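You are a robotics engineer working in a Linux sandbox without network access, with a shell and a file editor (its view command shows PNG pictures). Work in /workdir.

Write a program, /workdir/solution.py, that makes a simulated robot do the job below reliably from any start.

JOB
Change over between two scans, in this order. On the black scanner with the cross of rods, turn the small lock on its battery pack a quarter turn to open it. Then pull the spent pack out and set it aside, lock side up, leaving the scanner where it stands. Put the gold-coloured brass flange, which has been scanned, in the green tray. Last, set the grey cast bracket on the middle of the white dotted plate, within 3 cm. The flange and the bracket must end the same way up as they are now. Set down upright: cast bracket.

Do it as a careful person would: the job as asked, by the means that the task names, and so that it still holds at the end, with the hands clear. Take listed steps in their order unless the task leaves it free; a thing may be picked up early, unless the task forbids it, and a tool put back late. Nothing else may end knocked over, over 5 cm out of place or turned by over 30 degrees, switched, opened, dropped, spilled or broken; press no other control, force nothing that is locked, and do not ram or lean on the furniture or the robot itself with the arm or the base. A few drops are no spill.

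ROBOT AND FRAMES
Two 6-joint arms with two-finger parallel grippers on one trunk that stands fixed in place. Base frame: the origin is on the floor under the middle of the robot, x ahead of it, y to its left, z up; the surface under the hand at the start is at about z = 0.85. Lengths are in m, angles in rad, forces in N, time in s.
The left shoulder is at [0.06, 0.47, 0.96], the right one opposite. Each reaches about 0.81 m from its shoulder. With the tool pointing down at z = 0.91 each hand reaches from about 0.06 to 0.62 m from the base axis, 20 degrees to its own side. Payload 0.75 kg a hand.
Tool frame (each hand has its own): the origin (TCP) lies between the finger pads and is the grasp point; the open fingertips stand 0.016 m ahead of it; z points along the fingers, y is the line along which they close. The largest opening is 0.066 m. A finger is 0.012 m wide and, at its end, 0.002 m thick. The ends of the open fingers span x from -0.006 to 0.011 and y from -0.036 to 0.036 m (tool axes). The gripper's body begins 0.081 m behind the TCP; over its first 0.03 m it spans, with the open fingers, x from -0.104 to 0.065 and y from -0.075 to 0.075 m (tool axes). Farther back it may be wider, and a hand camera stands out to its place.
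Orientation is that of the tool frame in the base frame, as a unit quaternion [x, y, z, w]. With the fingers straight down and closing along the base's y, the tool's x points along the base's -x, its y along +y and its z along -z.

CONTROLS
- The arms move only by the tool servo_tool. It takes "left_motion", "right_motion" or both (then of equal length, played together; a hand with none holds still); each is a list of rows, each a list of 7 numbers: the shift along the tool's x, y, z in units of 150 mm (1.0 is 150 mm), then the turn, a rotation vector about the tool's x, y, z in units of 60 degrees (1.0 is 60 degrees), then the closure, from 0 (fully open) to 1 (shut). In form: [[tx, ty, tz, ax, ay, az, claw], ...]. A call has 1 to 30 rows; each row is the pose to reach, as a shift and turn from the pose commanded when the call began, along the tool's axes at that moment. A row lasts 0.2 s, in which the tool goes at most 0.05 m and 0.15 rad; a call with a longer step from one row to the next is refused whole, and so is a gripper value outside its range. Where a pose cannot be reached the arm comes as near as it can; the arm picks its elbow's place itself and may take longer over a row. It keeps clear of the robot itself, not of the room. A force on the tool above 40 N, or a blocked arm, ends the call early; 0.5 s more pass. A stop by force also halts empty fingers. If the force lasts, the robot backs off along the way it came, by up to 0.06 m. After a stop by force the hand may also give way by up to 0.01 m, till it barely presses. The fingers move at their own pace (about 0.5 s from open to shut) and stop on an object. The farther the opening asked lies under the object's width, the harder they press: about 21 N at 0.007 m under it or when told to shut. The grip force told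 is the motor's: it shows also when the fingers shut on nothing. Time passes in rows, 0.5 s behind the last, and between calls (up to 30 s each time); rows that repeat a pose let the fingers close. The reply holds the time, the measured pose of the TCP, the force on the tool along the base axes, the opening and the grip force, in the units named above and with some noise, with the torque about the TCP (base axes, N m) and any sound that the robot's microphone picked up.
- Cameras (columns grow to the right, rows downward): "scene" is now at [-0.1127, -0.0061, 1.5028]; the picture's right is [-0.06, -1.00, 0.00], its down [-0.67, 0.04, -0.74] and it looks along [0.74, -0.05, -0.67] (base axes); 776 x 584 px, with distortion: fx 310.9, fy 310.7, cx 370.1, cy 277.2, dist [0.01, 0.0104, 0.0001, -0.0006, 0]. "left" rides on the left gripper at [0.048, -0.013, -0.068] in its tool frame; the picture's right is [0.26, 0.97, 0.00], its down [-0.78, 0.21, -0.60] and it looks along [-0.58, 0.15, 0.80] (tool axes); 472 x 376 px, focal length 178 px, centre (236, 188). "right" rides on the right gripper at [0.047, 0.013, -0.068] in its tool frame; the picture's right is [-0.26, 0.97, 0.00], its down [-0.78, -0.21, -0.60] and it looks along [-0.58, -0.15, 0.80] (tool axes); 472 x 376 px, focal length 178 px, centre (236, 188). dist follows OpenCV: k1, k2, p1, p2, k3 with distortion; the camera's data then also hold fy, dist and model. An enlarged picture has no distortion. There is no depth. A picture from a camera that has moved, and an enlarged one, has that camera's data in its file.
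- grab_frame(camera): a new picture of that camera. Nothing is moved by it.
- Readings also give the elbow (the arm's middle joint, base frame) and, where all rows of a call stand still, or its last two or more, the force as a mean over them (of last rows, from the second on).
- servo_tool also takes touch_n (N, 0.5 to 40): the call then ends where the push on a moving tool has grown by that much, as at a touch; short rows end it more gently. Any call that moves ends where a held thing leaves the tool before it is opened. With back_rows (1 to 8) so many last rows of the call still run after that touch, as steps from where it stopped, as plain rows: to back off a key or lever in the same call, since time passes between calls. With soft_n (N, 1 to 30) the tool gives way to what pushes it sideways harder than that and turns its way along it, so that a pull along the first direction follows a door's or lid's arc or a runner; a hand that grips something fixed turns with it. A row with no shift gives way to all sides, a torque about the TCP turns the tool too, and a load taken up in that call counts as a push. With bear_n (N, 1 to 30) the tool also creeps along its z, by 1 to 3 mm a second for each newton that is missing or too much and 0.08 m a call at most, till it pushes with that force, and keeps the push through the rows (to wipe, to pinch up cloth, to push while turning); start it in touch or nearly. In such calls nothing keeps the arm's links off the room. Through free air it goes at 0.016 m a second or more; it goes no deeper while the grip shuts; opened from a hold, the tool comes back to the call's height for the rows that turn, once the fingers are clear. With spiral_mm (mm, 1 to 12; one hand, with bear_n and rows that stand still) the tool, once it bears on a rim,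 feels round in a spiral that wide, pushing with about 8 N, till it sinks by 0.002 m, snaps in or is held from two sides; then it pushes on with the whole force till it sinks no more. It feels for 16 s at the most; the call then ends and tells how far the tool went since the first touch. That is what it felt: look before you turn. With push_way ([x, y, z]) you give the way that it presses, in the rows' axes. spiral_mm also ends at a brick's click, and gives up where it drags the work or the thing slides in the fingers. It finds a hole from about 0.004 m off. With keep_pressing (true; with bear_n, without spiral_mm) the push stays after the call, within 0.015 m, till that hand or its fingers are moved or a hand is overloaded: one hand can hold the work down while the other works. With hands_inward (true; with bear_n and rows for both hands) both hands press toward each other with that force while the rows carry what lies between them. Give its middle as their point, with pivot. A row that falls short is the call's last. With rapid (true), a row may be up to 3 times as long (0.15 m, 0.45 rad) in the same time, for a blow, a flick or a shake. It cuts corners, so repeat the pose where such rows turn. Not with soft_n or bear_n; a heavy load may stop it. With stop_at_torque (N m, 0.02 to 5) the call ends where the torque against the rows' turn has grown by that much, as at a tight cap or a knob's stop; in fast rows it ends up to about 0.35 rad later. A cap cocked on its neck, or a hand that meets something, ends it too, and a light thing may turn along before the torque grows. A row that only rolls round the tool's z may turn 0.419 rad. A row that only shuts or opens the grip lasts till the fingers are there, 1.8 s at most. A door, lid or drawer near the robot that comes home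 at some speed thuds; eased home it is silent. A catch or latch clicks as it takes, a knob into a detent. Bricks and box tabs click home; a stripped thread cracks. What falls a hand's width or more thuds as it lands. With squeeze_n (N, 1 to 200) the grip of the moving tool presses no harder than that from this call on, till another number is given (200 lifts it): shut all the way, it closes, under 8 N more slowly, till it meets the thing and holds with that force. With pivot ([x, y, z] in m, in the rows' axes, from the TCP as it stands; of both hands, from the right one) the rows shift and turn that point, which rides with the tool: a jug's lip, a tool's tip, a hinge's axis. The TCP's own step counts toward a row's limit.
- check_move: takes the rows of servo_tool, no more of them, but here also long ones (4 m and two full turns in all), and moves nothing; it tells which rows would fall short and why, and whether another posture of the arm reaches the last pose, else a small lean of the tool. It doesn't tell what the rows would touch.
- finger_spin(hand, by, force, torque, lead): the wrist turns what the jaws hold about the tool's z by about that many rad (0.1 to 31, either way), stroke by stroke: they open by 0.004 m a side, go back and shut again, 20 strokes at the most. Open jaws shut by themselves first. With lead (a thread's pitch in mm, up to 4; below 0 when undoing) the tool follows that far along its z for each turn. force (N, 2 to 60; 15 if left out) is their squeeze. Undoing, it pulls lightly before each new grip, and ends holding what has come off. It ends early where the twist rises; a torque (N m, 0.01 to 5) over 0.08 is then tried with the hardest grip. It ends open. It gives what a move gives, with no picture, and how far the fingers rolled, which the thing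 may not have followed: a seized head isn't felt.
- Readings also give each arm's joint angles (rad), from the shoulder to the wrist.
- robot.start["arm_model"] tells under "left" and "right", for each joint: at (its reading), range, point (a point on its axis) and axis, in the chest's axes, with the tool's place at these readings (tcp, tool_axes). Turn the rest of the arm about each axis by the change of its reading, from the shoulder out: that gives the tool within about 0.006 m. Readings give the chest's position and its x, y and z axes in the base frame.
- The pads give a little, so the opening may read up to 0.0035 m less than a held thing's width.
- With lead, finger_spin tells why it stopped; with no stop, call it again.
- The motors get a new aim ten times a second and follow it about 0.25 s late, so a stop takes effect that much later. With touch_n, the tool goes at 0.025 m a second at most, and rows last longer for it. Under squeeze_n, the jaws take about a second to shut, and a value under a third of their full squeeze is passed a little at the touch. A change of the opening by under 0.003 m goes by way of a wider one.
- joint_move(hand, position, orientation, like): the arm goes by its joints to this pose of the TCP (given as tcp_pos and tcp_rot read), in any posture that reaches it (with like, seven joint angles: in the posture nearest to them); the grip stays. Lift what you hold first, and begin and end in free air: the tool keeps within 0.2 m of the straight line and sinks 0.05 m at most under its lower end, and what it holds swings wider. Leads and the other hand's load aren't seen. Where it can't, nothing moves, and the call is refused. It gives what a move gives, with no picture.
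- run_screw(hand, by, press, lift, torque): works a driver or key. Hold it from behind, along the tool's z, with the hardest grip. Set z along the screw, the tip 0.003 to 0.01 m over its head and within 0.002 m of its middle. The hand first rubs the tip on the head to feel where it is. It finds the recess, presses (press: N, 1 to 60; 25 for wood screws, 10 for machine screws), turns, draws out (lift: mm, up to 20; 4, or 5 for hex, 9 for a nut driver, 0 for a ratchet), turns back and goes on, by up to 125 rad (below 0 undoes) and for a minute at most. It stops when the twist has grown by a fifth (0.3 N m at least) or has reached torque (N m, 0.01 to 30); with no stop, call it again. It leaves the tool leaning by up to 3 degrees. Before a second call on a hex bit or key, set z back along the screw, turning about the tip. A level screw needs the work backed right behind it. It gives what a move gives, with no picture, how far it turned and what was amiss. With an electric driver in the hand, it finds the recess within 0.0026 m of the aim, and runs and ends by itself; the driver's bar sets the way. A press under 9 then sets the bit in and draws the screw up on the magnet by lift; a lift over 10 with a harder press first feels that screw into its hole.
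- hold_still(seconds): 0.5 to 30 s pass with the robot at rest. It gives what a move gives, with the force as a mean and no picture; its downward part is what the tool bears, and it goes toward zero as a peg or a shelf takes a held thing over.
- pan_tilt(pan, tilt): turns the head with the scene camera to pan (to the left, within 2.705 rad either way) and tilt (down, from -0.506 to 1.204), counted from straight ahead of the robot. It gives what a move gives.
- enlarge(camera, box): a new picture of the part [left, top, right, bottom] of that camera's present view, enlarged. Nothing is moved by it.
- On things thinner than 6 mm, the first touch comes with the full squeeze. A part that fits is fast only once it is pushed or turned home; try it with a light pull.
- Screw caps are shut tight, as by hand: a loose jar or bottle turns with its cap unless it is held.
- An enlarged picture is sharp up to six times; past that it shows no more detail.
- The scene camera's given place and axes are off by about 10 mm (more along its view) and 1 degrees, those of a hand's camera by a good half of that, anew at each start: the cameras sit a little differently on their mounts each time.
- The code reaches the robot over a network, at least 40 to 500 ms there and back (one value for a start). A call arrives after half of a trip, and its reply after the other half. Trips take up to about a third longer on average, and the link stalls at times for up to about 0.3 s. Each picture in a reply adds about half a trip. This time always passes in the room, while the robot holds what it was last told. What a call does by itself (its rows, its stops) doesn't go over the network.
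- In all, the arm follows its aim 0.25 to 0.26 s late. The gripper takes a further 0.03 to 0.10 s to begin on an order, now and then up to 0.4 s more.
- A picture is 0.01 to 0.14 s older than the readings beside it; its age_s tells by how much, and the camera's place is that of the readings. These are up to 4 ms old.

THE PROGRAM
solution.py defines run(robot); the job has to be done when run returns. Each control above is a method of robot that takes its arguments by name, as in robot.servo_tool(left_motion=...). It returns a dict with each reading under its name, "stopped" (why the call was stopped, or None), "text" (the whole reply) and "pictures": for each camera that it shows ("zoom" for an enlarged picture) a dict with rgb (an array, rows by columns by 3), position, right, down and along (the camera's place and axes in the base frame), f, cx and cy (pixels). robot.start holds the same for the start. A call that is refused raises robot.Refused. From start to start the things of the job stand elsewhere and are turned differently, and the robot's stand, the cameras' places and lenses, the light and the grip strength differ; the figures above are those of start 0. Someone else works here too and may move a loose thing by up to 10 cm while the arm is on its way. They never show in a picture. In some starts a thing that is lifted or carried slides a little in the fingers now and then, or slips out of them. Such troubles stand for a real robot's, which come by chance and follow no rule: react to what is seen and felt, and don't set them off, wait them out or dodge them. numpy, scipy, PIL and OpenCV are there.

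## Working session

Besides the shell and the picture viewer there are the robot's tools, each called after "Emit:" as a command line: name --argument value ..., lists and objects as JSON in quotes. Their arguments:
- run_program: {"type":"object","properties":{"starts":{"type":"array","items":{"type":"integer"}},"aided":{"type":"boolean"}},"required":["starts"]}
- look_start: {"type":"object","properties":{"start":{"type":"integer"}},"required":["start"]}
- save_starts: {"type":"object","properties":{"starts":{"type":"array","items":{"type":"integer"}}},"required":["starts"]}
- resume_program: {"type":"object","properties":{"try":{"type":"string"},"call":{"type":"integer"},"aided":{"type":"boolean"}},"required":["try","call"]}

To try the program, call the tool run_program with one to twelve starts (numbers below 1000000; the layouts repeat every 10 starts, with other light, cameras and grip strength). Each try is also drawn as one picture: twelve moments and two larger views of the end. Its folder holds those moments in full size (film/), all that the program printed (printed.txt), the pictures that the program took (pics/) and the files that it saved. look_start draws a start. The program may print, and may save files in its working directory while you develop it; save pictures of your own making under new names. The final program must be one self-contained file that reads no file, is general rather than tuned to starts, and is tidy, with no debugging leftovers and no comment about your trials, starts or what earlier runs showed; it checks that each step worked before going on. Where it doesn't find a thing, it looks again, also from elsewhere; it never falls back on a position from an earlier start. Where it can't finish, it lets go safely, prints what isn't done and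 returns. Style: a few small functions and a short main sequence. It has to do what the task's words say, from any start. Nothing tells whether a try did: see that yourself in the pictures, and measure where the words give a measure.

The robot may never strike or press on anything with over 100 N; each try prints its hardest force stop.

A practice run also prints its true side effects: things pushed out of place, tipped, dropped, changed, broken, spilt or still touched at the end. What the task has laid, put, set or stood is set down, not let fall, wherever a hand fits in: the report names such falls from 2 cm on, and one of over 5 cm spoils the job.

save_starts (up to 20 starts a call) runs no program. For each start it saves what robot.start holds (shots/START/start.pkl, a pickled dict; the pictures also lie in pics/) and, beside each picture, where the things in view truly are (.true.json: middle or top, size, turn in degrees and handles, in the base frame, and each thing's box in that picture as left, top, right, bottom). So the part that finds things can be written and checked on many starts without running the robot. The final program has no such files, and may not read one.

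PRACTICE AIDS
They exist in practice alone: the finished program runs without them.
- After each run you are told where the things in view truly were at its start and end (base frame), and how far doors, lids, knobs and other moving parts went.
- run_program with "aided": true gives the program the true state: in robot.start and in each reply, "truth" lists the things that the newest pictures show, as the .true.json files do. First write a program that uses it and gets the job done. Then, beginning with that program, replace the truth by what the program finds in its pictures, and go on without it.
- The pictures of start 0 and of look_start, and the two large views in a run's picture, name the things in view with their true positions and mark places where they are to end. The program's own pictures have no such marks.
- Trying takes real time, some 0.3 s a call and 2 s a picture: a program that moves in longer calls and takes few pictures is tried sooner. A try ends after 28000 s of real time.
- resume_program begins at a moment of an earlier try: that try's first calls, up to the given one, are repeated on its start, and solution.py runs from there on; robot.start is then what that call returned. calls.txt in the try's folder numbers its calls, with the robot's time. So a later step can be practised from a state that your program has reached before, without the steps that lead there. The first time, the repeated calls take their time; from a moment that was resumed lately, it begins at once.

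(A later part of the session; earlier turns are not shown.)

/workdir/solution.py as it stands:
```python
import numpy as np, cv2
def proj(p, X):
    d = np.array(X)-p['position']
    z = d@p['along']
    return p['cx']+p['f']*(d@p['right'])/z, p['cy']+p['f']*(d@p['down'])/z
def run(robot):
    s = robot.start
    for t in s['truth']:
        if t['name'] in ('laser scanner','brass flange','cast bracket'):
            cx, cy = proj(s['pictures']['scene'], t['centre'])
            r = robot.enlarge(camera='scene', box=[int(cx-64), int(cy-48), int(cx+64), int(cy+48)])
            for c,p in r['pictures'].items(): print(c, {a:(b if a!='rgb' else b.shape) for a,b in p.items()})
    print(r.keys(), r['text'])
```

Emit:
run_program --starts '[0,1]' --aided true

```text
start 0: the program ran to its end; ended at 1 s after 3 calls; force stops 0; side effects: none; picture: runs/004_start0/film.png
truly, at the start (base frame, m): scanner battery lock middle [0.692, 0.276, 0.992], turned to 0.0 degrees (shut 0.0, open 90.0); laser scanner middle [0.652, 0.279, 0.939], turned -94.0 degrees; brass flange middle [0.54, -0.09, 0.886], turned 0.0 degrees; pass tray top [0.395, 0.114, 0.854], turned 167.0 degrees; cast bracket middle [0.376, -0.219, 0.882], turned 174.0 degrees; calibration plate middle [0.54, -0.09, 0.858], turned 0.0 degrees; upright monitor middle [0.54, 0.661, 1.185], turned 0.0 degrees; scan button middle [0.622, -0.6, 0.904], slid to -0.0 (shut 0.0, open 0.003); clear button middle [0.622, -0.645, 0.904], slid to -0.0 (shut 0.0, open 0.003)
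truly, at the end (base frame, m): scanner battery lock middle [0.692, 0.276, 0.992], turned to 0.0 degrees (shut 0.0, open 90.0); laser scanner middle [0.652, 0.279, 0.939], turned -94.0 degrees; brass flange middle [0.54, -0.09, 0.886], turned 0.0 degrees; pass tray top [0.395, 0.114, 0.854], turned 167.0 degrees; cast bracket middle [0.376, -0.219, 0.882], turned 174.0 degrees; calibration plate middle [0.54, -0.09, 0.858], turned 0.0 degrees; upright monitor middle [0.54, 0.661, 1.185], turned 0.0 degrees; scan button middle [0.622, -0.6, 0.904], slid to -0.0 (shut 0.0, open 0.003); clear button middle [0.622, -0.645, 0.904], slid to -0.0 (shut 0.0, open 0.003)
truly, parts that move: scanner battery lock turns from 0 (shut) to 90 (open) degrees: 0 at the start, 0 to 0 on the way, 0 at the end; scan button slides from 0 (shut) to 3 (open) mm: -0 at the start, -0 to -0 on the way, -0 at the end; clear button slides from 0 (shut) to 3 (open) mm: -0 at the start, -0 to -0 on the way, -0 at the end
zoom {'position': array([-0.1127, -0.0061,  1.5028]), 'right': array([-0.0647, -0.9979,  0.    ]), 'down': array([-0.6715,  0.0435, -0.7397]), 'along': array([ 0.7381, -0.0478, -0.6729]), 'f': 1889.8, 'cx': 1066.3, 'cy': 463.1, 'age_s': 0.024, 'rgb': (584, 776, 3)}
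zoom {'position': array([-0.1127, -0.0061,  1.5028]), 'right': array([-0.0647, -0.9979,  0.    ]), 'down': array([-0.6715,  0.0435, -0.7397]), 'along': array([ 0.7381, -0.0478, -0.6729]), 'f': 1885.8, 'cx': 303.5, 'cy': 262.5, 'age_s': 0.037, 'rgb': (584, 776, 3)}
zoom {'position': array([-0.1127, -0.0061,  1.5028]), 'right': array([-0.0647, -0.9979,  0.    ]), 'down': array([-0.6715,  0.0435, -0.7397]), 'along': array([ 0.7381, -0.0478, -0.6729]), 'f': 1888.3, 'cx': -42.2, 'cy': 1.4, 'age_s': 0.028, 'rgb': (584, 776, 3)}
dict_keys(['stopped', 'text', '6.07 times; it has an f, cx and cy of its own', 'truth', 'pictures']) 6.07 times; it has an f, cx and cy of its own

start 1: the program ran to its end; ended at 0 s after 3 calls; force stops 0; side effects: none; picture: runs/004_start1/film.png
truly, at the start (base frame, m): scanner battery lock middle [0.604, 0.372, 0.992], turned to 0.0 degrees (shut 0.0, open 90.0); laser scanner middle [0.6, 0.332, 0.939], turned -6.0 degrees; brass flange middle [0.54, -0.09, 0.886], turned 0.0 degrees; pass tray top [0.383, 0.128, 0.854], turned 9.0 degrees; cast bracket middle [0.33, -0.141, 0.882], turned -63.0 degrees; calibration plate middle [0.54, -0.09, 0.858], turned 0.0 degrees; upright monitor middle [0.539, 0.663, 1.185], turned -2.0 degrees; parts tray middle [0.383, 0.128, 0.872], turned 9.0 degrees
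truly, at the end (base frame, m): scanner battery lock middle [0.604, 0.372, 0.992], turned to 0.0 degrees (shut 0.0, open 90.0); laser scanner middle [0.6, 0.332, 0.939], turned -6.0 degrees; brass flange middle [0.54, -0.09, 0.886], turned 0.0 degrees; pass tray top [0.383, 0.128, 0.854], turned 9.0 degrees; cast bracket middle [0.33, -0.141, 0.882], turned -63.0 degrees; calibration plate middle [0.54, -0.09, 0.858], turned 0.0 degrees; upright monitor middle [0.539, 0.663, 1.185], turned -2.0 degrees; parts tray middle [0.383, 0.128, 0.872], turned 9.0 degrees
truly, parts that move: scanner battery lock turns from 0 (shut) to 90 (open) degrees: 0 at the start, 0 to 0 on the way, 0 at the end
zoom {'position': array([-1.083e-01,  2.000e-04,  1.511e+00]), 'right': array([ 0.0014, -1.    ,  0.    ]), 'down': array([-0.6075, -0.0009, -0.7943]), 'along': array([ 0.7943,  0.0011, -0.6075]), 'f': 1993.1, 'cx': 1115.2, 'cy': 244.2, 'age_s': 0.111, 'rgb': (584, 776, 3)}
zoom {'position': array([-1.083e-01,  2.000e-04,  1.511e+00]), 'right': array([ 0.0014, -1.    ,  0.    ]), 'down': array([-0.6075, -0.0009, -0.7943]), 'along': array([ 0.7943,  0.0011, -0.6075]), 'f': 1989.0, 'cx': 188.4, 'cy': 68.4, 'age_s': 0.111, 'rgb': (584, 776, 3)}
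zoom {'position': array([-1.083e-01,  2.000e-04,  1.511e+00]), 'right': array([ 0.0014, -1.    ,  0.    ]), 'down': array([-0.6075, -0.0009, -0.7944]), 'along': array([ 0.7944,  0.0011, -0.6075]), 'f': 1990.3, 'cx': 6.5, 'cy': -343.3, 'age_s': 0.088, 'rgb': (584, 776, 3)}
dict_keys(['stopped', 'text', '6.07 times; it has an f, cx and cy of its own', 'truth', 'pictures']) 6.07 times; it has an f, cx and cy of its own
```

```bash
cd /workdir && ls runs/004_start0 runs/004_start0/*/ && cat runs/004_start0/calls.txt && python3 -c "
import cv2,glob,numpy as np
a=[cv2.imread(f) for f in sorted(glob.glob('runs/004_start0/pics/*zoom.png'))]
b=[cv2.imread(f) for f in sorted(glob.glob('runs/004_start1/pics/*zoom.png'))]
cv2.imwrite('pics/m.png',np.vstack([np.hstack([a[0],b[0]]),np.hstack([a[2],b[2]])]))
cv2.imwrite('pics/m2.png',np.hstack([a[1],b[1]]))
"
```

```text
runs/004_start0:
calls.txt
film
film.png
pics
printed.txt
solution.py

runs/004_start0/film/:
00_0s.png
01_0s.png
02_0s.png
03_0s.png
04_0s.png
05_0s.png
06_1s.png
07_1s.png
08_1s.png
09_1s.png
10_1s.png
11_1s.png

runs/004_start0/pics/:
000_left.json
000_left.png
000_right.json
000_right.png
000_scene.json
000_scene.png
001_zoom.json
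001_zoom.png
002_zoom.json
002_zoom.png
003_zoom.json
003_zoom.png
1 0.1 s enlarge
2 0.3 s enlarge
3 0.5 s enlarge
```

View /workdir/pics/m.png

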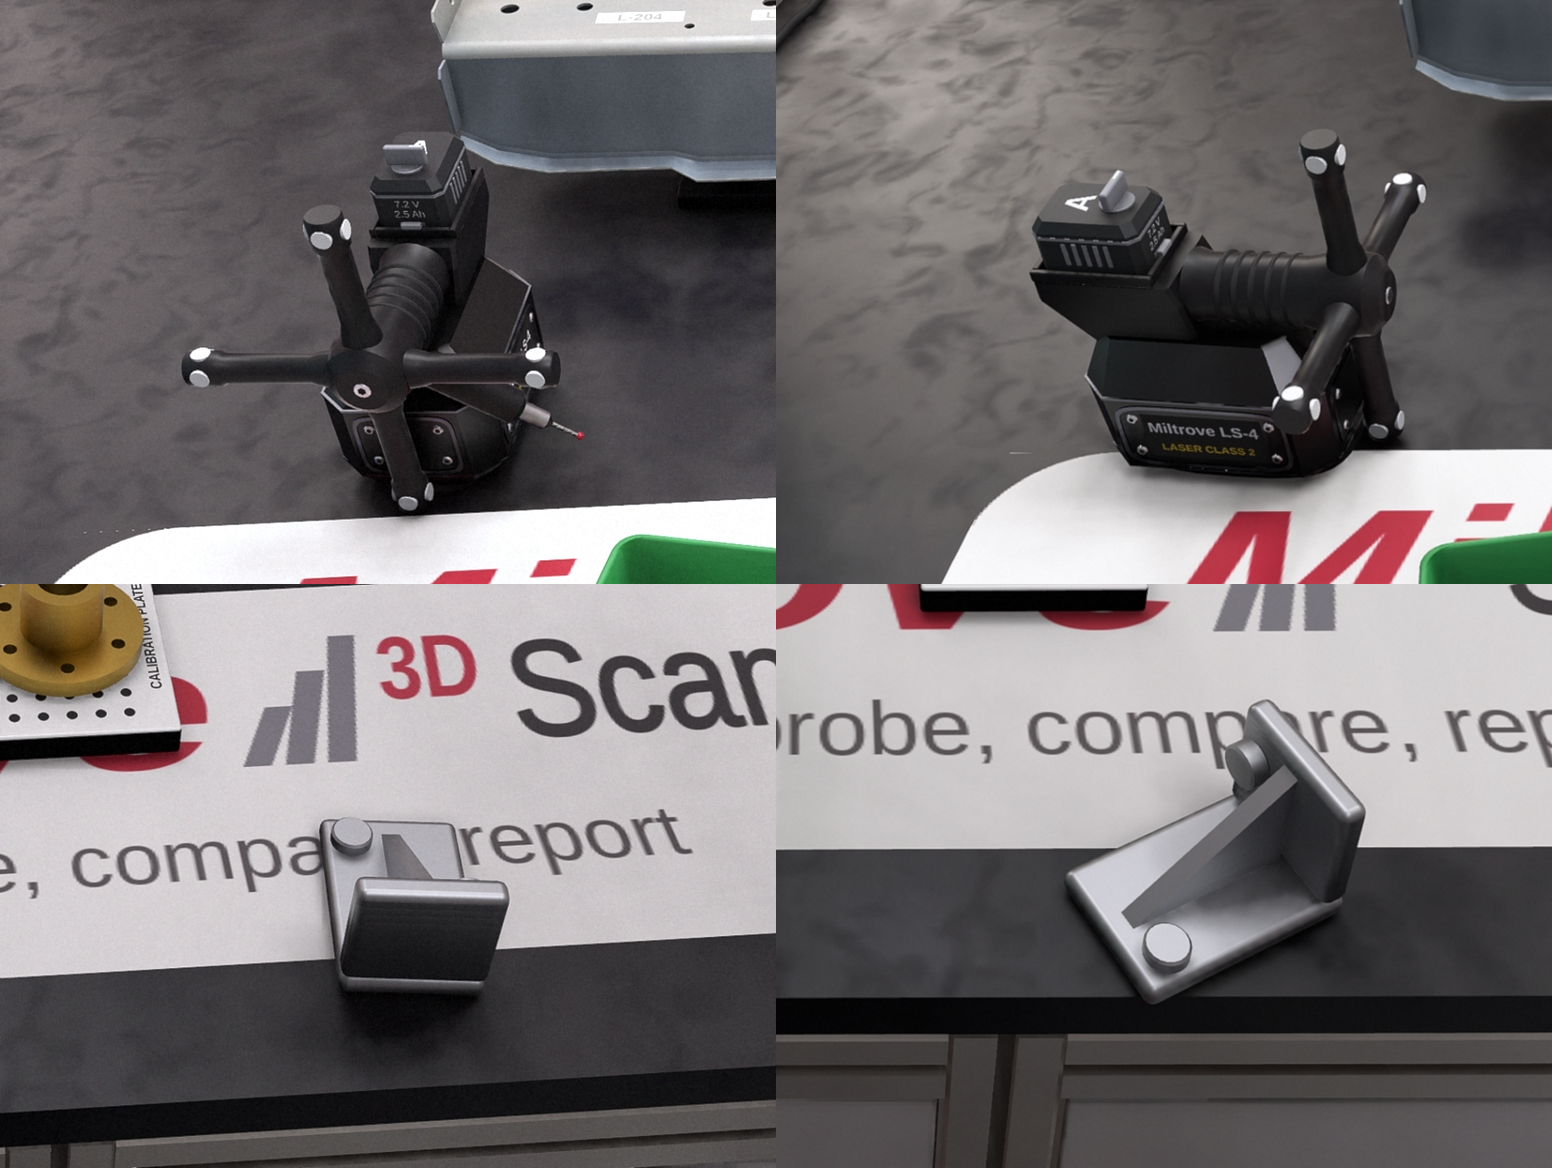

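View /workdir/pics/m2.png

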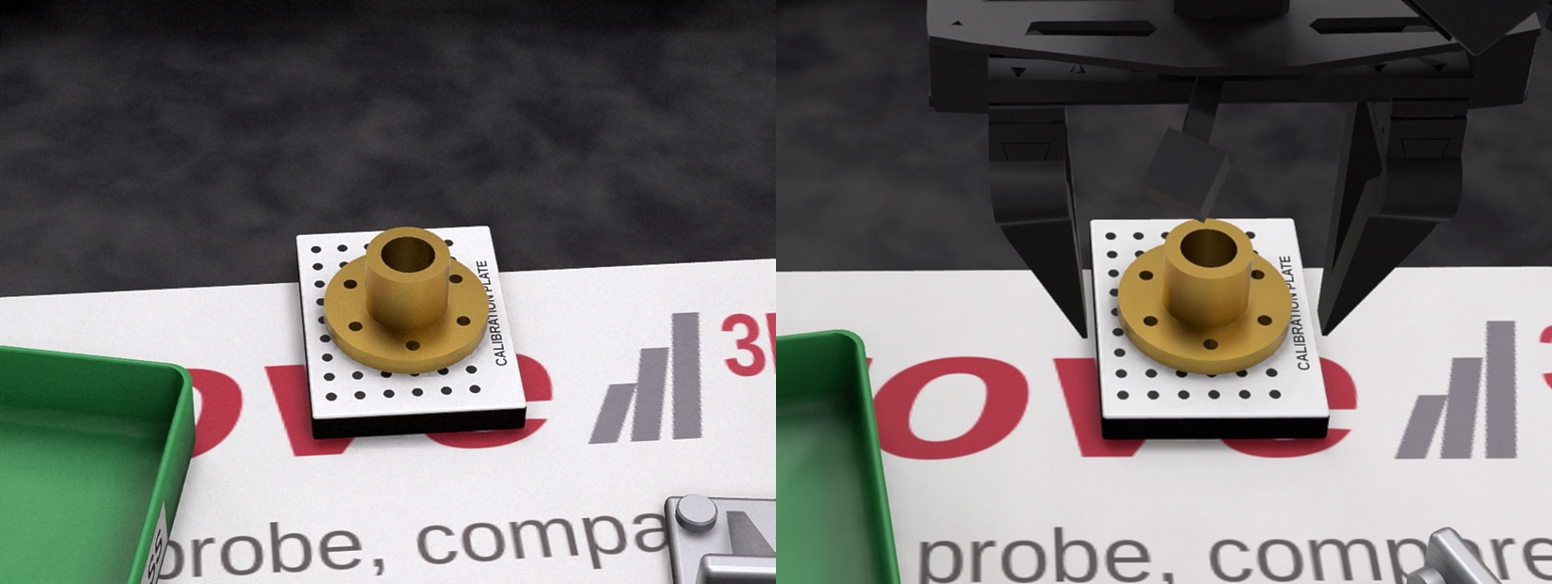

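View /workdir/runs/004_start0/film.png

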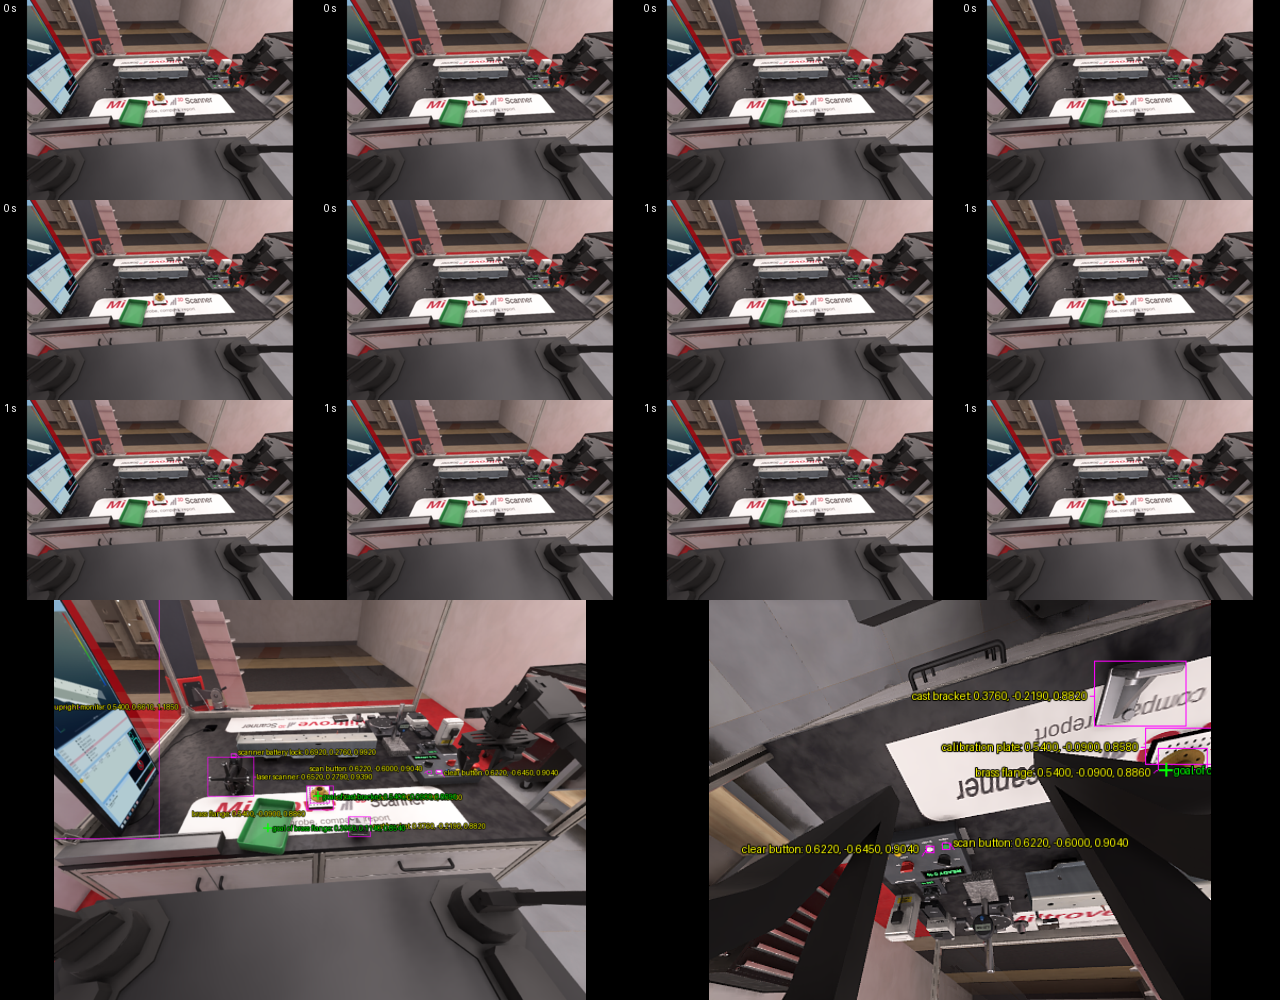

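```bash
mkdir -p /workdir/dev && cd /workdir && cat > dev/lib0.py << 'EOF'
import numpy as np, cv2, pickle
from scipy.spatial.transform import Rotation as Rot
np.set_printoptions(precision=4, suppress=True, linewidth=160)
def proj(p, X):
    d = np.array(X)-p['position']
    z = d@p['along']
    return np.stack([p['cx']+p['f']*(d@p['right'])/z, p['cy']+p['f']*(d@p['down'])/z],-1)
DOWN = Rot.from_quat([0,1,0,0])
def tool(az=0., tilt=0., roll=0.):
    return Rot.from_euler('z', az, degrees=True)*Rot.from_euler('y', -tilt, degrees=True)*DOWN*Rot.from_euler('z', roll, degrees=True)
class Arm:
    def __init__(s, robot, side):
        s.r, s.side = robot, side
        s.last = robot.start
        s.p, s.R = s.pose()
        s.claw = 0.
    def pose(s):
        return np.array(s.last[s.side+'_tcp_pos']), Rot.from_quat(s.last[s.side+'_tcp_rot'])
    def rows(s, poses):
        return [[*(s.R.inv().apply(p-s.p)/0.15), *((s.R.inv()*R).as_rotvec()/np.radians(60)), s.claw] for p,R in poses]
    def play(s, poses, **kw):
        for i in range(0,len(poses),30):
            ch = poses[i:i+30]
            s.last = s.r.servo_tool(**{s.side+'_motion': np.array(s.rows(ch)).tolist()}, **kw)
            if s.last['stopped']:
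                print('STOPPED', s.last['stopped'], '|', s.last['text'][:400].replace('\n',' | '))
                s.p, s.R = s.pose()
                return False
            s.p, s.R = ch[-1]
        return True
    def go(s, p=None, R=None, claw=None, step=0.04, astep=0.14, hold=0, **kw):
        p = s.p if p is None else np.array(p, float); R = s.R if R is None else R
        if claw is not None: s.claw = claw
        rv = (s.R.inv()*R).as_rotvec()
        n = max(1, int(np.ceil(max(np.linalg.norm(p-s.p)/step, np.linalg.norm(rv)/astep))))
        poses = [(s.p+(p-s.p)*k/n, s.R*Rot.from_rotvec(rv*k/n)) for k in range(1,n+1)] + [(p,R)]*hold
        ok = s.play(poses, **kw)
        s.report()
        return ok
    def report(s, tag=''):
        p,R = s.pose(); L=s.last
        print(tag, s.side, 't',L['t'],'cmd',s.p,'err mm',(p-s.p)*1000,'rot deg',np.degrees((R*s.R.inv()).as_rotvec()).round(1),'F',L[s.side+'_wrist_force'],'T',L[s.side+'_ft_torque'],'gap',L[s.side+'_finger_gap'],L[s.side+'_gripper_force'],'q',L[s.side+'_joint angles'])
def zoom(robot, cam, pic, X, k=6):
    cx, cy = proj(pic, X); H,W = pic['rgb'].shape[:2]
    w,h = W/k/2, H/k/2
    cx = np.clip(cx,w,W-w); cy=np.clip(cy,h,H-h)
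    return robot.enlarge(camera=cam, box=[int(cx-w), int(cy-h), int(cx+w), int(cy+h)])['pictures']['zoom']
def truth(r, name):
    for t in r['truth']:
        if t['name']==name: return t
EOF
cat > dev/t1.py << 'EOF'
def run(robot):
    a = Arm(robot,'right')
    sc = robot.start['pictures']['scene']
    a.go([0.30,-0.1,1.15], tool(0,0,0), hold=2)
    print(a.last['text']); print(a.last.keys(), a.last['pictures'].keys())
    a.go([0.40,-0.05,1.15], tool(60,60,0), hold=2)
    for roll in (0,60,120,170):
        a.go([0.40,-0.0,1.15], tool(70,80,roll), hold=2)
        p,R=a.pose()
        zoom(robot,'scene',sc,p+R.apply([0,0,-0.09]),3)
    a.go(claw=1,hold=4)
    zoom(robot,'scene',sc,p+R.apply([0,0,-0.02]),6)
    robot.grab_frame(camera='right')
    print(robot.check_move(right_motion=[[0,0,3,0,0,0,0]])['text'])
EOF
cat dev/lib0.py dev/t1.py > solution.py
```

```text
(no output)
```

Emit:
run_program --starts '[2]' --aided true

```text
start 2: the program ran to its end; ended at 18 s after 14 calls; force stops 0; side effects: none; picture: runs/005_start2/film.png
truly, at the start (base frame, m): scanner battery lock middle [0.614, 0.343, 0.992], turned to 0.0 degrees (shut 0.0, open 90.0); laser scanner middle [0.653, 0.334, 0.939], turned 78.0 degrees; brass flange middle [0.54, -0.19, 0.886], turned 0.0 degrees; pass tray top [0.418, 0.056, 0.854], turned 5.0 degrees; cast bracket middle [0.365, -0.224, 0.882], turned 61.0 degrees; calibration plate middle [0.54, -0.19, 0.858], turned 0.0 degrees; parts tray middle [0.418, 0.056, 0.872], turned 5.0 degrees; upright monitor middle [0.54, 0.561, 1.185], turned 0.0 degrees
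truly, at the end (base frame, m): scanner battery lock middle [0.614, 0.343, 0.992], turned to 0.0 degrees (shut 0.0, open 90.0); laser scanner middle [0.653, 0.334, 0.939], turned 78.0 degrees; brass flange middle [0.54, -0.19, 0.886], turned 0.0 degrees; pass tray top [0.418, 0.056, 0.854], turned 5.0 degrees; cast bracket middle [0.365, -0.224, 0.882], turned 61.0 degrees; calibration plate middle [0.54, -0.19, 0.858], turned 0.0 degrees; parts tray middle [0.418, 0.056, 0.872], turned 5.0 degrees; upright monitor middle [0.54, 0.561, 1.185], turned 0.0 degrees; battery pack middle [0.603, 0.345, 0.971], turned 78.0 degrees
truly, parts that move: scanner battery lock turns from 0 (shut) to 90 (open) degrees: 0 at the start, 0 to 0 on the way, 0 at the end
eft_gripper_force: 0.1
left_joint angles: [-0.876, 0.044, 0.0, 1.278, 0.002, 1.833, -0.873]
left_elbow: [0.1062, 0.5261, 1.2571]
right_tcp_pos: [0.3027, -0.0987, 1.1386]
right_tcp_rot: [-0.001, 1.0, -0.01, -0.008]
right_wrist_force: [9.4, 15.4, 9.0]
right_mean force: [12.97, 21.66, 13.63]
right_ft_torque: [-0.2, 0.08, -0.07]
right_finger_gap: 0.0659
right_gripper_force: 0.1
right_joint angles: [0.991, 0.429, 0.0, 0.691, 0.002, 2.047, 0.99]
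right_elbow: [0.1579, -0.3201, 1.208]
right joints allow a turn about the tool's z of: [1.92, -4.014]
chest position: [0.0001, -0.0001, 0.9598]
chest axes: [[1.0, 0.0, 0.0], [0.0, 1.0, 0.0], [0.0, 0.0, 1.0]]
head pan, tilt: [0.084, 0.792]
dict_keys(['stopped', 'text', 't', 'left_tcp_pos', 'left_tcp_rot', 'left_wrist_force', 'left_mean force', 'left_ft_torque', 'left_finger_gap', 'left_gripper_force', 'left_joint angles', 'left_elbow', 'right_tcp_pos', 'right_tcp_rot', 'right_wrist_force', 'right_mean force', 'right_ft_torque', 'right_finger_gap', 'right_gripper_force', 'right_joint angles', 'right_elbow', "right joints allow a turn about the tool's z of", 'chest position', 'chest axes', 'head pan, tilt', 'truth', 'pictures']) dict_keys([])
 right t 4.5 cmd [ 0.4  -0.05  1.15] err mm [  1.3   1.8 -10.6] rot deg [-0.7  0.9  0.2] F [10.6, 13.1, 4.8] T [-0.38, 0.23, 0.17] gap 0.0659 0.0 q [0.815, 0.052, 0.0, 1.564, 0.403, 0.548, -0.468]
 right t 6.1 cmd [ 0.4  -0.    1.15] err mm [-1.5 -2.7  8.2] rot deg [ 0.5 -0.5 -0.1] F [-0.1, 2.7, 5.0] T [-0.13, -0.13, -0.42] gap 0.0659 0.0 q [0.806, 0.127, 0.0, 1.642, 1.618, 0.408, -1.698]
 right t 9.0 cmd [ 0.4  -0.    1.15] err mm [-1.3 -2.4  5.7] rot deg [ 0.4 -0.4  0.1] F [-2.8, -4.2, 0.1] T [0.11, 0.07, 0.12] gap 0.0659 0.0 q [0.805, 0.131, 0.0, 1.644, 1.621, 0.412, -0.654]
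 right t 11.9 cmd [ 0.4  -0.    1.15] err mm [-1.4 -2.3  4.7] rot deg [ 0.1 -0.1  0.2] F [-7.1, -7.6, -2.0] T [0.05, 0.05, 0.06] gap 0.0659 0.1 q [0.806, 0.131, 0.0, 1.644, 1.614, 0.412, 0.401]
 right t 14.6 cmd [ 0.4  -0.    1.15] err mm [-0.9 -1.9  5.1] rot deg [ 0.4 -0.1  0. ] F [-1.6, 1.3, 2.1] T [-0.13, -0.07, -0.28] gap 0.0659 0.0 q [0.806, 0.133, 0.0, 1.644, 1.627, 0.41, 1.262]
 right t 16.9 cmd [ 0.4  -0.    1.15] err mm [-1.1 -2.2  4.2] rot deg [ 0.2 -0.2  0.1] F [-1.5, -1.0, 0.0] T [0.04, 0.06, 0.0] gap 0.0 23.1 q [0.806, 0.133, 0.0, 1.644, 1.62, 0.41, 1.265]
right hand would fall short: row 1 (row 1: the arm is stretched; short by 0.256 m and 0.0 rad; no clear posture reaches the last pose from here)
```

```bash
cd /workdir && cat > dev/mont.py << 'EOF'
import cv2,sys,glob,numpy as np
# usage: mont.py out cols width files...
out,cols,w=sys.argv[1],int(sys.argv[2]),int(sys.argv[3])
fs=sys.argv[4:]
ims=[]
for f in fs:
    a=cv2.imread(f); h=int(w*0.78)
    s=min(w/a.shape[1],h/a.shape[0]); a=cv2.resize(a,None,fx=s,fy=s,interpolation=cv2.INTER_AREA if s<1 else cv2.INTER_CUBIC)
    c=np.zeros((h,w,3),np.uint8); c[:a.shape[0],:a.shape[1]]=a[:h,:w]
    import os
    g=float(os.environ.get('G',1))
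    if g!=1: c=(255*(c/255.)**g).astype(np.uint8)
    cv2.putText(c,'/'.join(f.split('/')[-3::2])[:-4],(3,14),0,0.45,(0,255,255),1)
    ims.append(c)
while len(ims)%cols: ims.append(np.zeros_like(ims[0]))
cv2.imwrite(out,np.vstack([np.hstack(ims[i:i+cols]) for i in range(0,len(ims),cols)]))
EOF
ls runs/005_start2/pics/*.png; G=0.6 python3 dev/mont.py pics/m.png 3 520 $(ls runs/005_start2/pics/*.png | tail -n +4)
```

```text
runs/005_start2/pics/000_left.png
runs/005_start2/pics/000_right.png
runs/005_start2/pics/000_scene.png
runs/005_start2/pics/005_zoom.png
runs/005_start2/pics/007_zoom.png
runs/005_start2/pics/010_zoom.png
runs/005_start2/pics/012_zoom.png
runs/005_start2/pics/014_zoom.png
runs/005_start2/pics/016_right.png
```

View /workdir/pics/m.png

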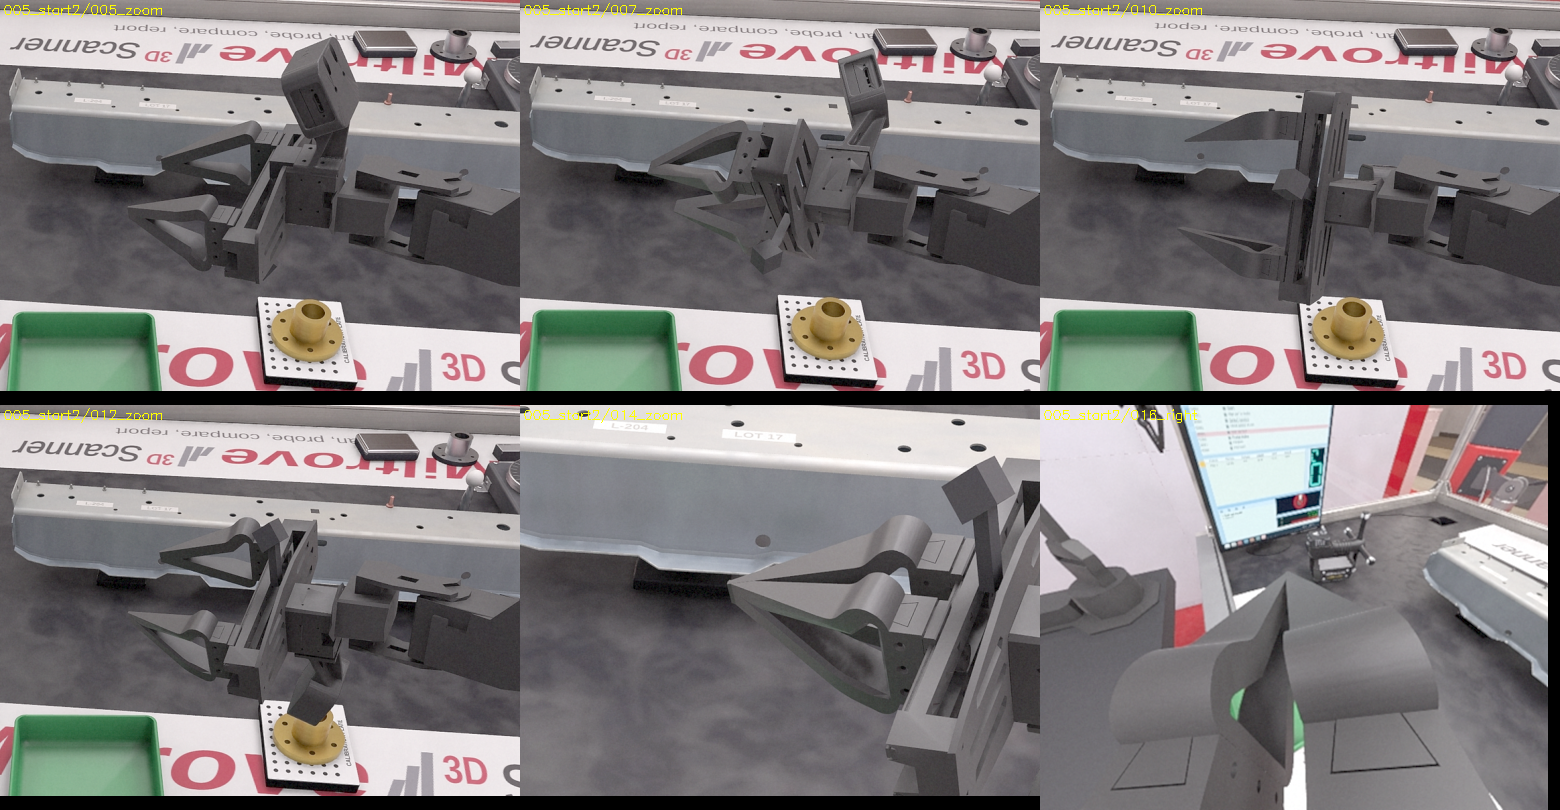

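```bash
cd /workdir && python3 -c "
import pickle,cv2,numpy as np
ims=[]
for i in (7,2,6,5):
    s=pickle.load(open(f'shots/{i}/start.pkl','rb'))
    ims.append(s['pictures']['scene']['rgb'][:480,:,::-1])
cv2.imwrite('pics/m.png',np.vstack([np.hstack(ims[:2]),np.hstack(ims[2:])]))
"
```

```text
(no output)
```

View /workdir/pics/m.png

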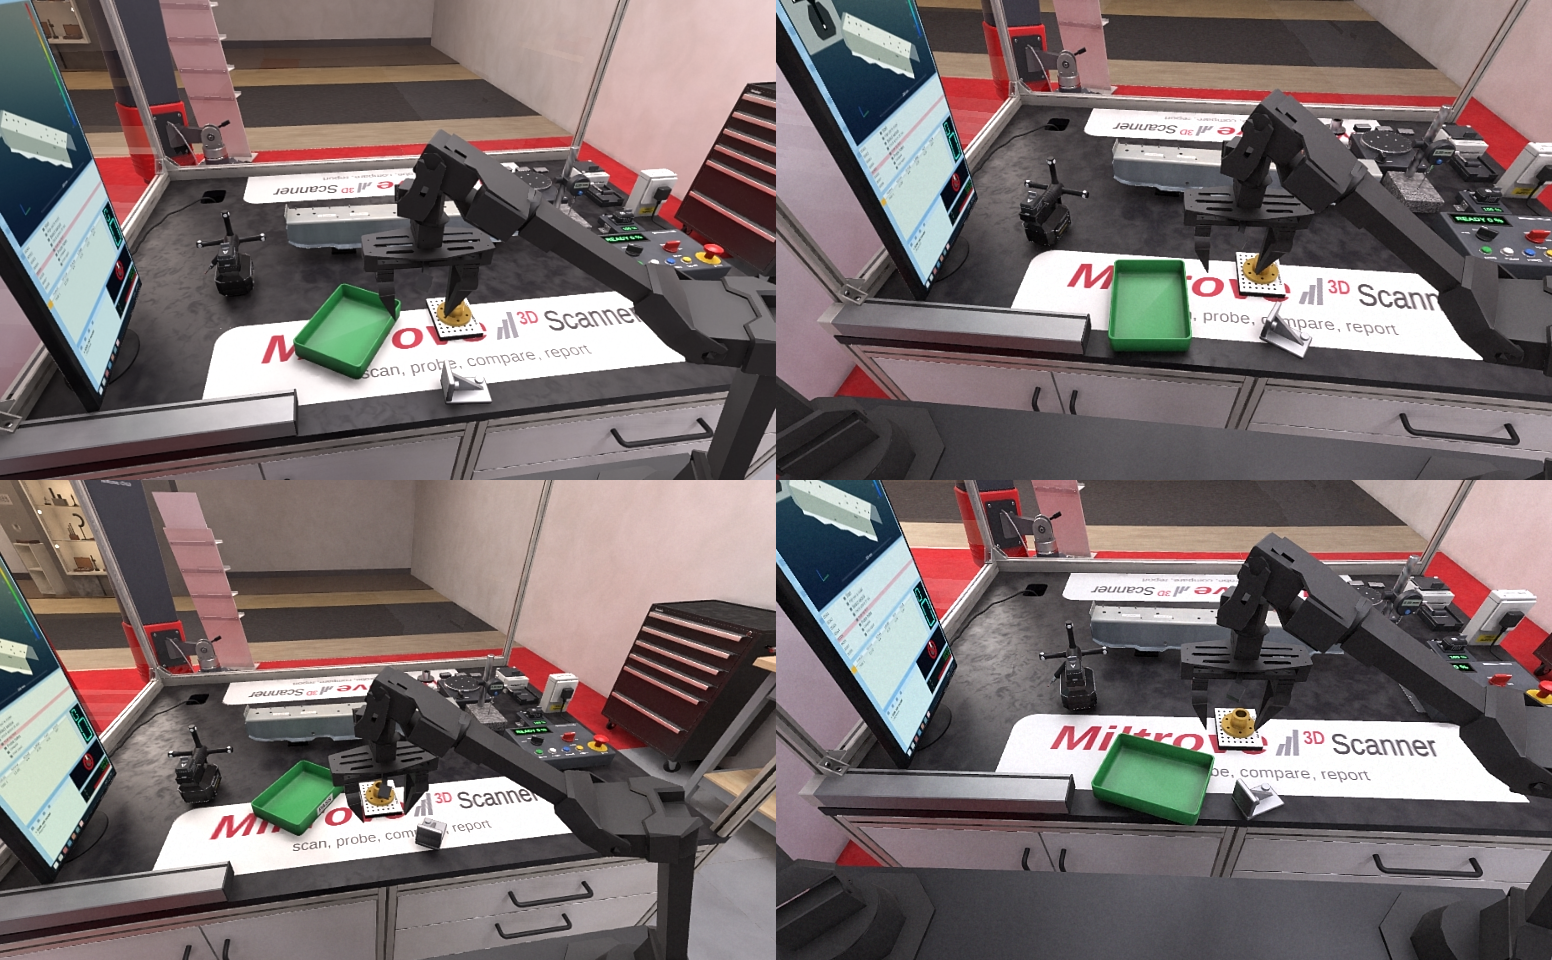

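```bash
cd /workdir && cat > dev/geo.py << 'EOF'
import pickle,cv2,numpy as np,json
np.set_printoptions(precision=4, suppress=True, linewidth=160)
def load(i): return pickle.load(open(f'/workdir/shots/{i}/start.pkl','rb'))
def ray(p,uv):
    uv=np.array(uv,float).reshape(-1,1,2)
    K=np.array([[p['f'],0,p['cx']],[0,p.get('fy',p['f']),p['cy']],[0,0,1.]])
    n=cv2.undistortPoints(uv,K,np.array(p.get('dist',[0]*5),float)).reshape(-1,2)
    return n[:,:1]*np.array(p['right'])+n[:,1:]*np.array(p['down'])+np.array(p['along'])
def hit(p,uv,ax,val):
    d=ray(p,uv); o=np.array(p['position'])
    return o+d*((val-o[ax])/d[:,ax])[:,None]
def loadpic(f):
    p=json.load(open(f.replace('.png','.json'))); p={k:(np.array(v) if isinstance(v,list) else v) for k,v in p.items()}
    p['rgb']=cv2.imread(f)[:,:,::-1].copy(); return p
EOF
cd dev; python3 -c "
from geo import *
p=load(7)['pictures']['scene']
print(hit(p,[(98,410)],0,0.355),hit(p,[(140,270)],0,0.725),hit(p,[(28,0)],0,0.725))
print('rail',hit(p,[(296,390),(298,421),(0,457)],2,0.9), hit(p,[(298,434)],2,0.85))
print('mat',hit(p,[(203,400),(218,330),(630,292)],2,0.85),'edge',hit(p,[(400,412),(650,376)],2,0.85))
print('beam',hit(p,[(288,246),(355,250)],2,0.87))
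p=load(2)['pictures']['scene']
print(hit(p,[(155,290)],0,0.355),hit(p,[(194,180)],0,0.725),hit(p,[(100,0)],0,0.725))
print('rail',hit(p,[(314,315),(310,340)],2,0.9), hit(p,[(310,353)],2,0.85))
p=load(1)['pictures']['scene']
print(hit(p,[(113,365),],0,0.355),hit(p,[(177,268),(77,22)],0,0.725))
"

```

```text
[[0.355  0.3848 0.9228]] [[0.725  0.4229 0.9487]] [[0.725  0.4118 1.4667]]
rail [[0.3685 0.0607 0.9   ]
 [0.3036 0.0564 0.9   ]
 [0.3054 0.514  0.9   ]] [[0.3109 0.0617 0.85  ]]
mat [[ 0.4081  0.2441  0.85  ]
 [ 0.6009  0.2476  0.85  ]
 [ 0.6044 -0.7835  0.85  ]] edge [[ 0.3311 -0.128   0.85  ]
 [ 0.3491 -0.65    0.85  ]]
beam [[ 0.9104  0.0948  0.87  ]
 [ 0.8635 -0.0977  0.87  ]]
[[0.355  0.4623 0.9474]] [[0.725  0.5343 0.9594]] [[0.725  0.5844 1.3357]]
rail [[0.357  0.1588 0.9   ]
 [0.2973 0.1552 0.9   ]] [[0.3013 0.1615 0.85  ]]
[[0.355  0.5681 0.912 ]] [[0.725  0.6036 0.9092]
 [0.725  0.5777 1.5056]]
```

```bash
cd /workdir && cat >> dev/lib0.py << 'EOF'
SH = {'left':np.array([0.06,0.47,0.96]), 'right':np.array([0.06,-0.47,0.96])}
def cyl(side,r,az,z):
    return np.array([SH[side][0]+r*np.cos(np.radians(az)), SH[side][1]+r*np.sin(np.radians(az)), z])
def leave_home(a, az1=-50):
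    d = a.p-SH['left']; az = np.degrees(np.arctan2(d[1],d[0]))
    a.go(cyl('left',0.14,az,1.11), tool(az*0.0))
    a.play([(cyl('left',0.14,t,1.11), tool(min(0,t))) for t in np.linspace(az,az1,16)[1:]])
    a.report()
def settle(a, p, R, n=3, tol=0.001):
    for i in range(n):
        e = p-a.pose()[0]
        if np.linalg.norm(e)<tol: break
        a.go(a.p+e, R, hold=1)
EOF
cat > dev/t2.py << 'EOF'
def run(robot):
    a = Arm(robot,'left')
    L = np.array(truth(robot.start,'scanner battery lock')['centre']); yaw = truth(robot.start,'laser scanner')['yaw']
    leave_home(a)
    a.go(L+[-0.15,-0.05,0.10], tool(-15,20))
    def snap():
        r = robot.grab_frame(camera='left'); pic=r['pictures']['left']
        zoom(robot,'left',pic,L,3)
    for az,tilt,off in ((-15,20,(0,0,0.06)),(-15,20,(0,0,0.025)),(-60,25,(0,0,0.04)),(40,25,(0,0,0.04)),(-15,55,(-0.04,0.01,0.01))):
        p = L+off; R=tool(az,tilt)
        a.go(p+[0,0,0.01],R,hold=1); a.go(p,R,hold=1); settle(a,p,R,2)
        snap()
    R=tool(-15,30); p=L+[-0.03,0,0.07]
    a.go(p,R,hold=2)
    for ax in (2,1,0):
        print('axis',ax)
        for d in (2,4,6,9,12,15,12,9,6,3,0,-3,-6,-9,-12,-15,-9,-3,0):
            q=p.copy(); q[ax]+=d/1000
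            a.play([(q,R)]*2); m=a.pose()[0]
            print(d, ((m-p)*1000).round(1), a.last['left_wrist_force'])
EOF
cat dev/lib0.py dev/t2.py > solution.py
```

```text
(no output)
```

Emit:
run_program --starts '[3]' --aided true

```text
start 3: the program ran to its end; ended at 93 s after 89 calls; force stops 0; side effects: none; picture: runs/006_start3/film.png
truly, at the start (base frame, m): scanner battery lock middle [0.586, 0.345, 0.992], turned to 0.0 degrees (shut 0.0, open 90.0); laser scanner middle [0.616, 0.32, 0.939], turned 49.0 degrees; brass flange middle [0.54, -0.09, 0.886], turned 0.0 degrees; pass tray top [0.503, 0.097, 0.854], turned -177.0 degrees; cast bracket middle [0.374, -0.142, 0.882], turned -66.0 degrees; calibration plate middle [0.54, -0.09, 0.858], turned 0.0 degrees; upright monitor middle [0.54, 0.661, 1.185], turned 0.0 degrees; parts tray middle [0.503, 0.097, 0.872], turned -177.0 degrees
truly, at the end (base frame, m): scanner battery lock middle [0.586, 0.345, 0.992], turned to 0.0 degrees (shut 0.0, open 90.0); laser scanner middle [0.616, 0.32, 0.939], turned 49.0 degrees; brass flange middle [0.54, -0.09, 0.886], turned 0.0 degrees; pass tray top [0.503, 0.097, 0.854], turned -177.0 degrees; cast bracket middle [0.374, -0.142, 0.882], turned -66.0 degrees; calibration plate middle [0.54, -0.09, 0.858], turned 0.0 degrees; battery pack middle [0.578, 0.353, 0.971], turned 49.0 degrees; upright monitor middle [0.54, 0.661, 1.185], turned 0.0 degrees; parts tray middle [0.503, 0.097, 0.872], turned -177.0 degrees
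truly, parts that move: scanner battery lock turns from 0 (shut) to 90 (open) degrees: 0 at the start, 0 to 0 on the way, 0 at the end
 -10.8] T [-0.12, -0.37, 0.07] gap 0.066 0.0 q [0.223, 0.044, 0.0, 1.998, 0.113, 0.188, -0.143]
 left t 34.9 cmd [0.556 0.345 1.062] err mm [-2.5  0.6 -3.9] rot deg [ 0.9  0.5 -0.1] F [-16.6, 5.6, -7.3] T [-0.17, -0.35, -0.01] gap 0.066 0.1 q [0.248, 0.178, 0.0, 1.433, -0.003, 1.021, -0.019]
axis 2
2 [-2.5  0.6 -2.5] [-16.7, 5.5, -8.5]
4 [-1.9  0.5 -0.9] [-17.0, 3.8, -8.1]
6 [-1.8  0.5  0.6] [-16.0, 4.8, -9.2]
9 [-1.1  0.3  4.2] [-18.3, 4.9, -8.6]
12 [-1.2  0.1  7.2] [-17.9, 5.9, -8.8]
15 [-1.   0.2 10.3] [-18.3, 4.2, -9.3]
12 [-0.4  0.  10.6] [2.7, -0.1, 5.8]
9 [ 0.  -0.3  7.9] [4.5, 0.0, 8.1]
6 [0.1 0.  4.8] [5.2, -0.8, 8.3]
3 [ 0.  -0.1  1.2] [5.4, -0.6, 7.5]
0 [ 0.5 -0.3 -0.2] [3.9, -1.2, 8.2]
-3 [ 0.2 -0.1 -3.9] [4.6, -1.7, 7.6]
-6 [ 0.9 -0.4 -5.4] [3.2, -1.1, 8.0]
-9 [ 0.3 -0.3 -8.8] [4.3, -2.0, 7.9]
-12 [  0.1  -0.1 -12.5] [5.0, -0.9, 6.7]
-15 [  0.3  -0.1 -14.5] [3.9, -1.9, 8.0]
-9 [ -1.1   0.2 -15.3] [-11.9, 2.0, -4.7]
-3 [ -1.4   0.5 -10.4] [-15.4, 4.0, -7.9]
0 [-1.1  0.2 -7.4] [-15.4, 4.2, -7.8]
axis 1
2 [-1.1  0.7 -7. ] [-14.8, 2.6, -8.1]
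4 [-0.6  2.5 -6.8] [-2.9, -1.1, -0.4]
6 [ 0.1  4.3 -6.7] [-0.5, -1.3, 0.6]
9 [ 0.6  7.3 -6.9] [6.3, -1.8, 3.6]
12 [ 1.5 11.3 -7.1] [10.9, -3.2, 7.9]
15 [ 1.5 13.2 -8.2] [10.2, -4.1, 6.0]
12 [ 1.4 13.2 -8.4] [3.3, -0.7, 1.6]
9 [ 0.4 10.  -8.4] [3.1, 0.3, 0.7]
6 [-0.3  6.4 -8.3] [-1.4, 1.3, 0.4]
3 [-0.9  3.7 -8.2] [-2.2, 1.1, 0.7]
0 [-1.4  1.1 -8.2] [-8.3, 3.4, -3.8]
-3 [-1.7 -1.5 -7.9] [-14.7, 5.0, -7.1]
-6 [-2.2 -4.1 -7.7] [-14.0, 5.3, -5.3]
-9 [-2.4 -7.5 -6.2] [-16.5, 5.9, -7.6]
-12 [-1.2 -9.5 -4.8] [-18.3, 6.4, -7.8]
-15 [ -2.  -12.8  -4.5] [-15.1, 5.2, -5.9]
-9 [-0.9 -9.5 -4.8] [-3.5, 0.1, 1.0]
-3 [ 0.4 -4.5 -4.8] [1.9, -1.6, 1.9]
0 [ 1.1 -0.5 -5.4] [9.3, -3.6, 5.8]
axis 0
2 [ 1.1 -0.4 -5.5] [-8.2, 2.7, -3.7]
4 [ 1.7 -0.4 -4.3] [-18.8, 3.8, -8.4]
6 [ 3.4 -0.8 -3.8] [-18.0, 3.3, -7.1]
9 [ 6.9 -0.5 -4.3] [-18.8, 4.6, -9.4]
12 [10.6 -1.  -4.2] [-19.2, 3.0, -8.6]
15 [12.9 -0.4 -4.5] [-20.0, 3.5, -9.1]
12 [13.  -0.3 -4.5] [0.8, -0.4, 0.9]
9 [11.3  0.1 -8.5] [13.0, -2.7, 7.5]
6 [  9.    0.6 -15.1] [17.3, -2.7, 6.0]
3 [  7.1   0.9 -18.7] [22.5, -4.2, 6.0]
0 [  3.8   0.6 -19.1] [18.3, -2.8, 3.9]
-3 [  1.2   0.2 -18.7] [21.4, -3.9, 5.6]
-6 [ -2.2   0.  -17.8] [22.0, -4.5, 5.1]
-9 [ -4.6   0.3 -18.4] [20.0, -4.0, 4.7]
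-12 [ -8.4   0.1 -18.5] [21.2, -4.1, 6.4]
-15 [-11.6   0.  -17.7] [20.2, -4.2, 5.5]
-9 [-10.   -0.5 -14.5] [-8.5, 0.4, -8.5]
-3 [-5.1 -0.3 -4. ] [-18.3, 3.1, -8.4]
0 [-1.9 -0.7 -4.5] [-19.1, 4.0, -8.5]
```

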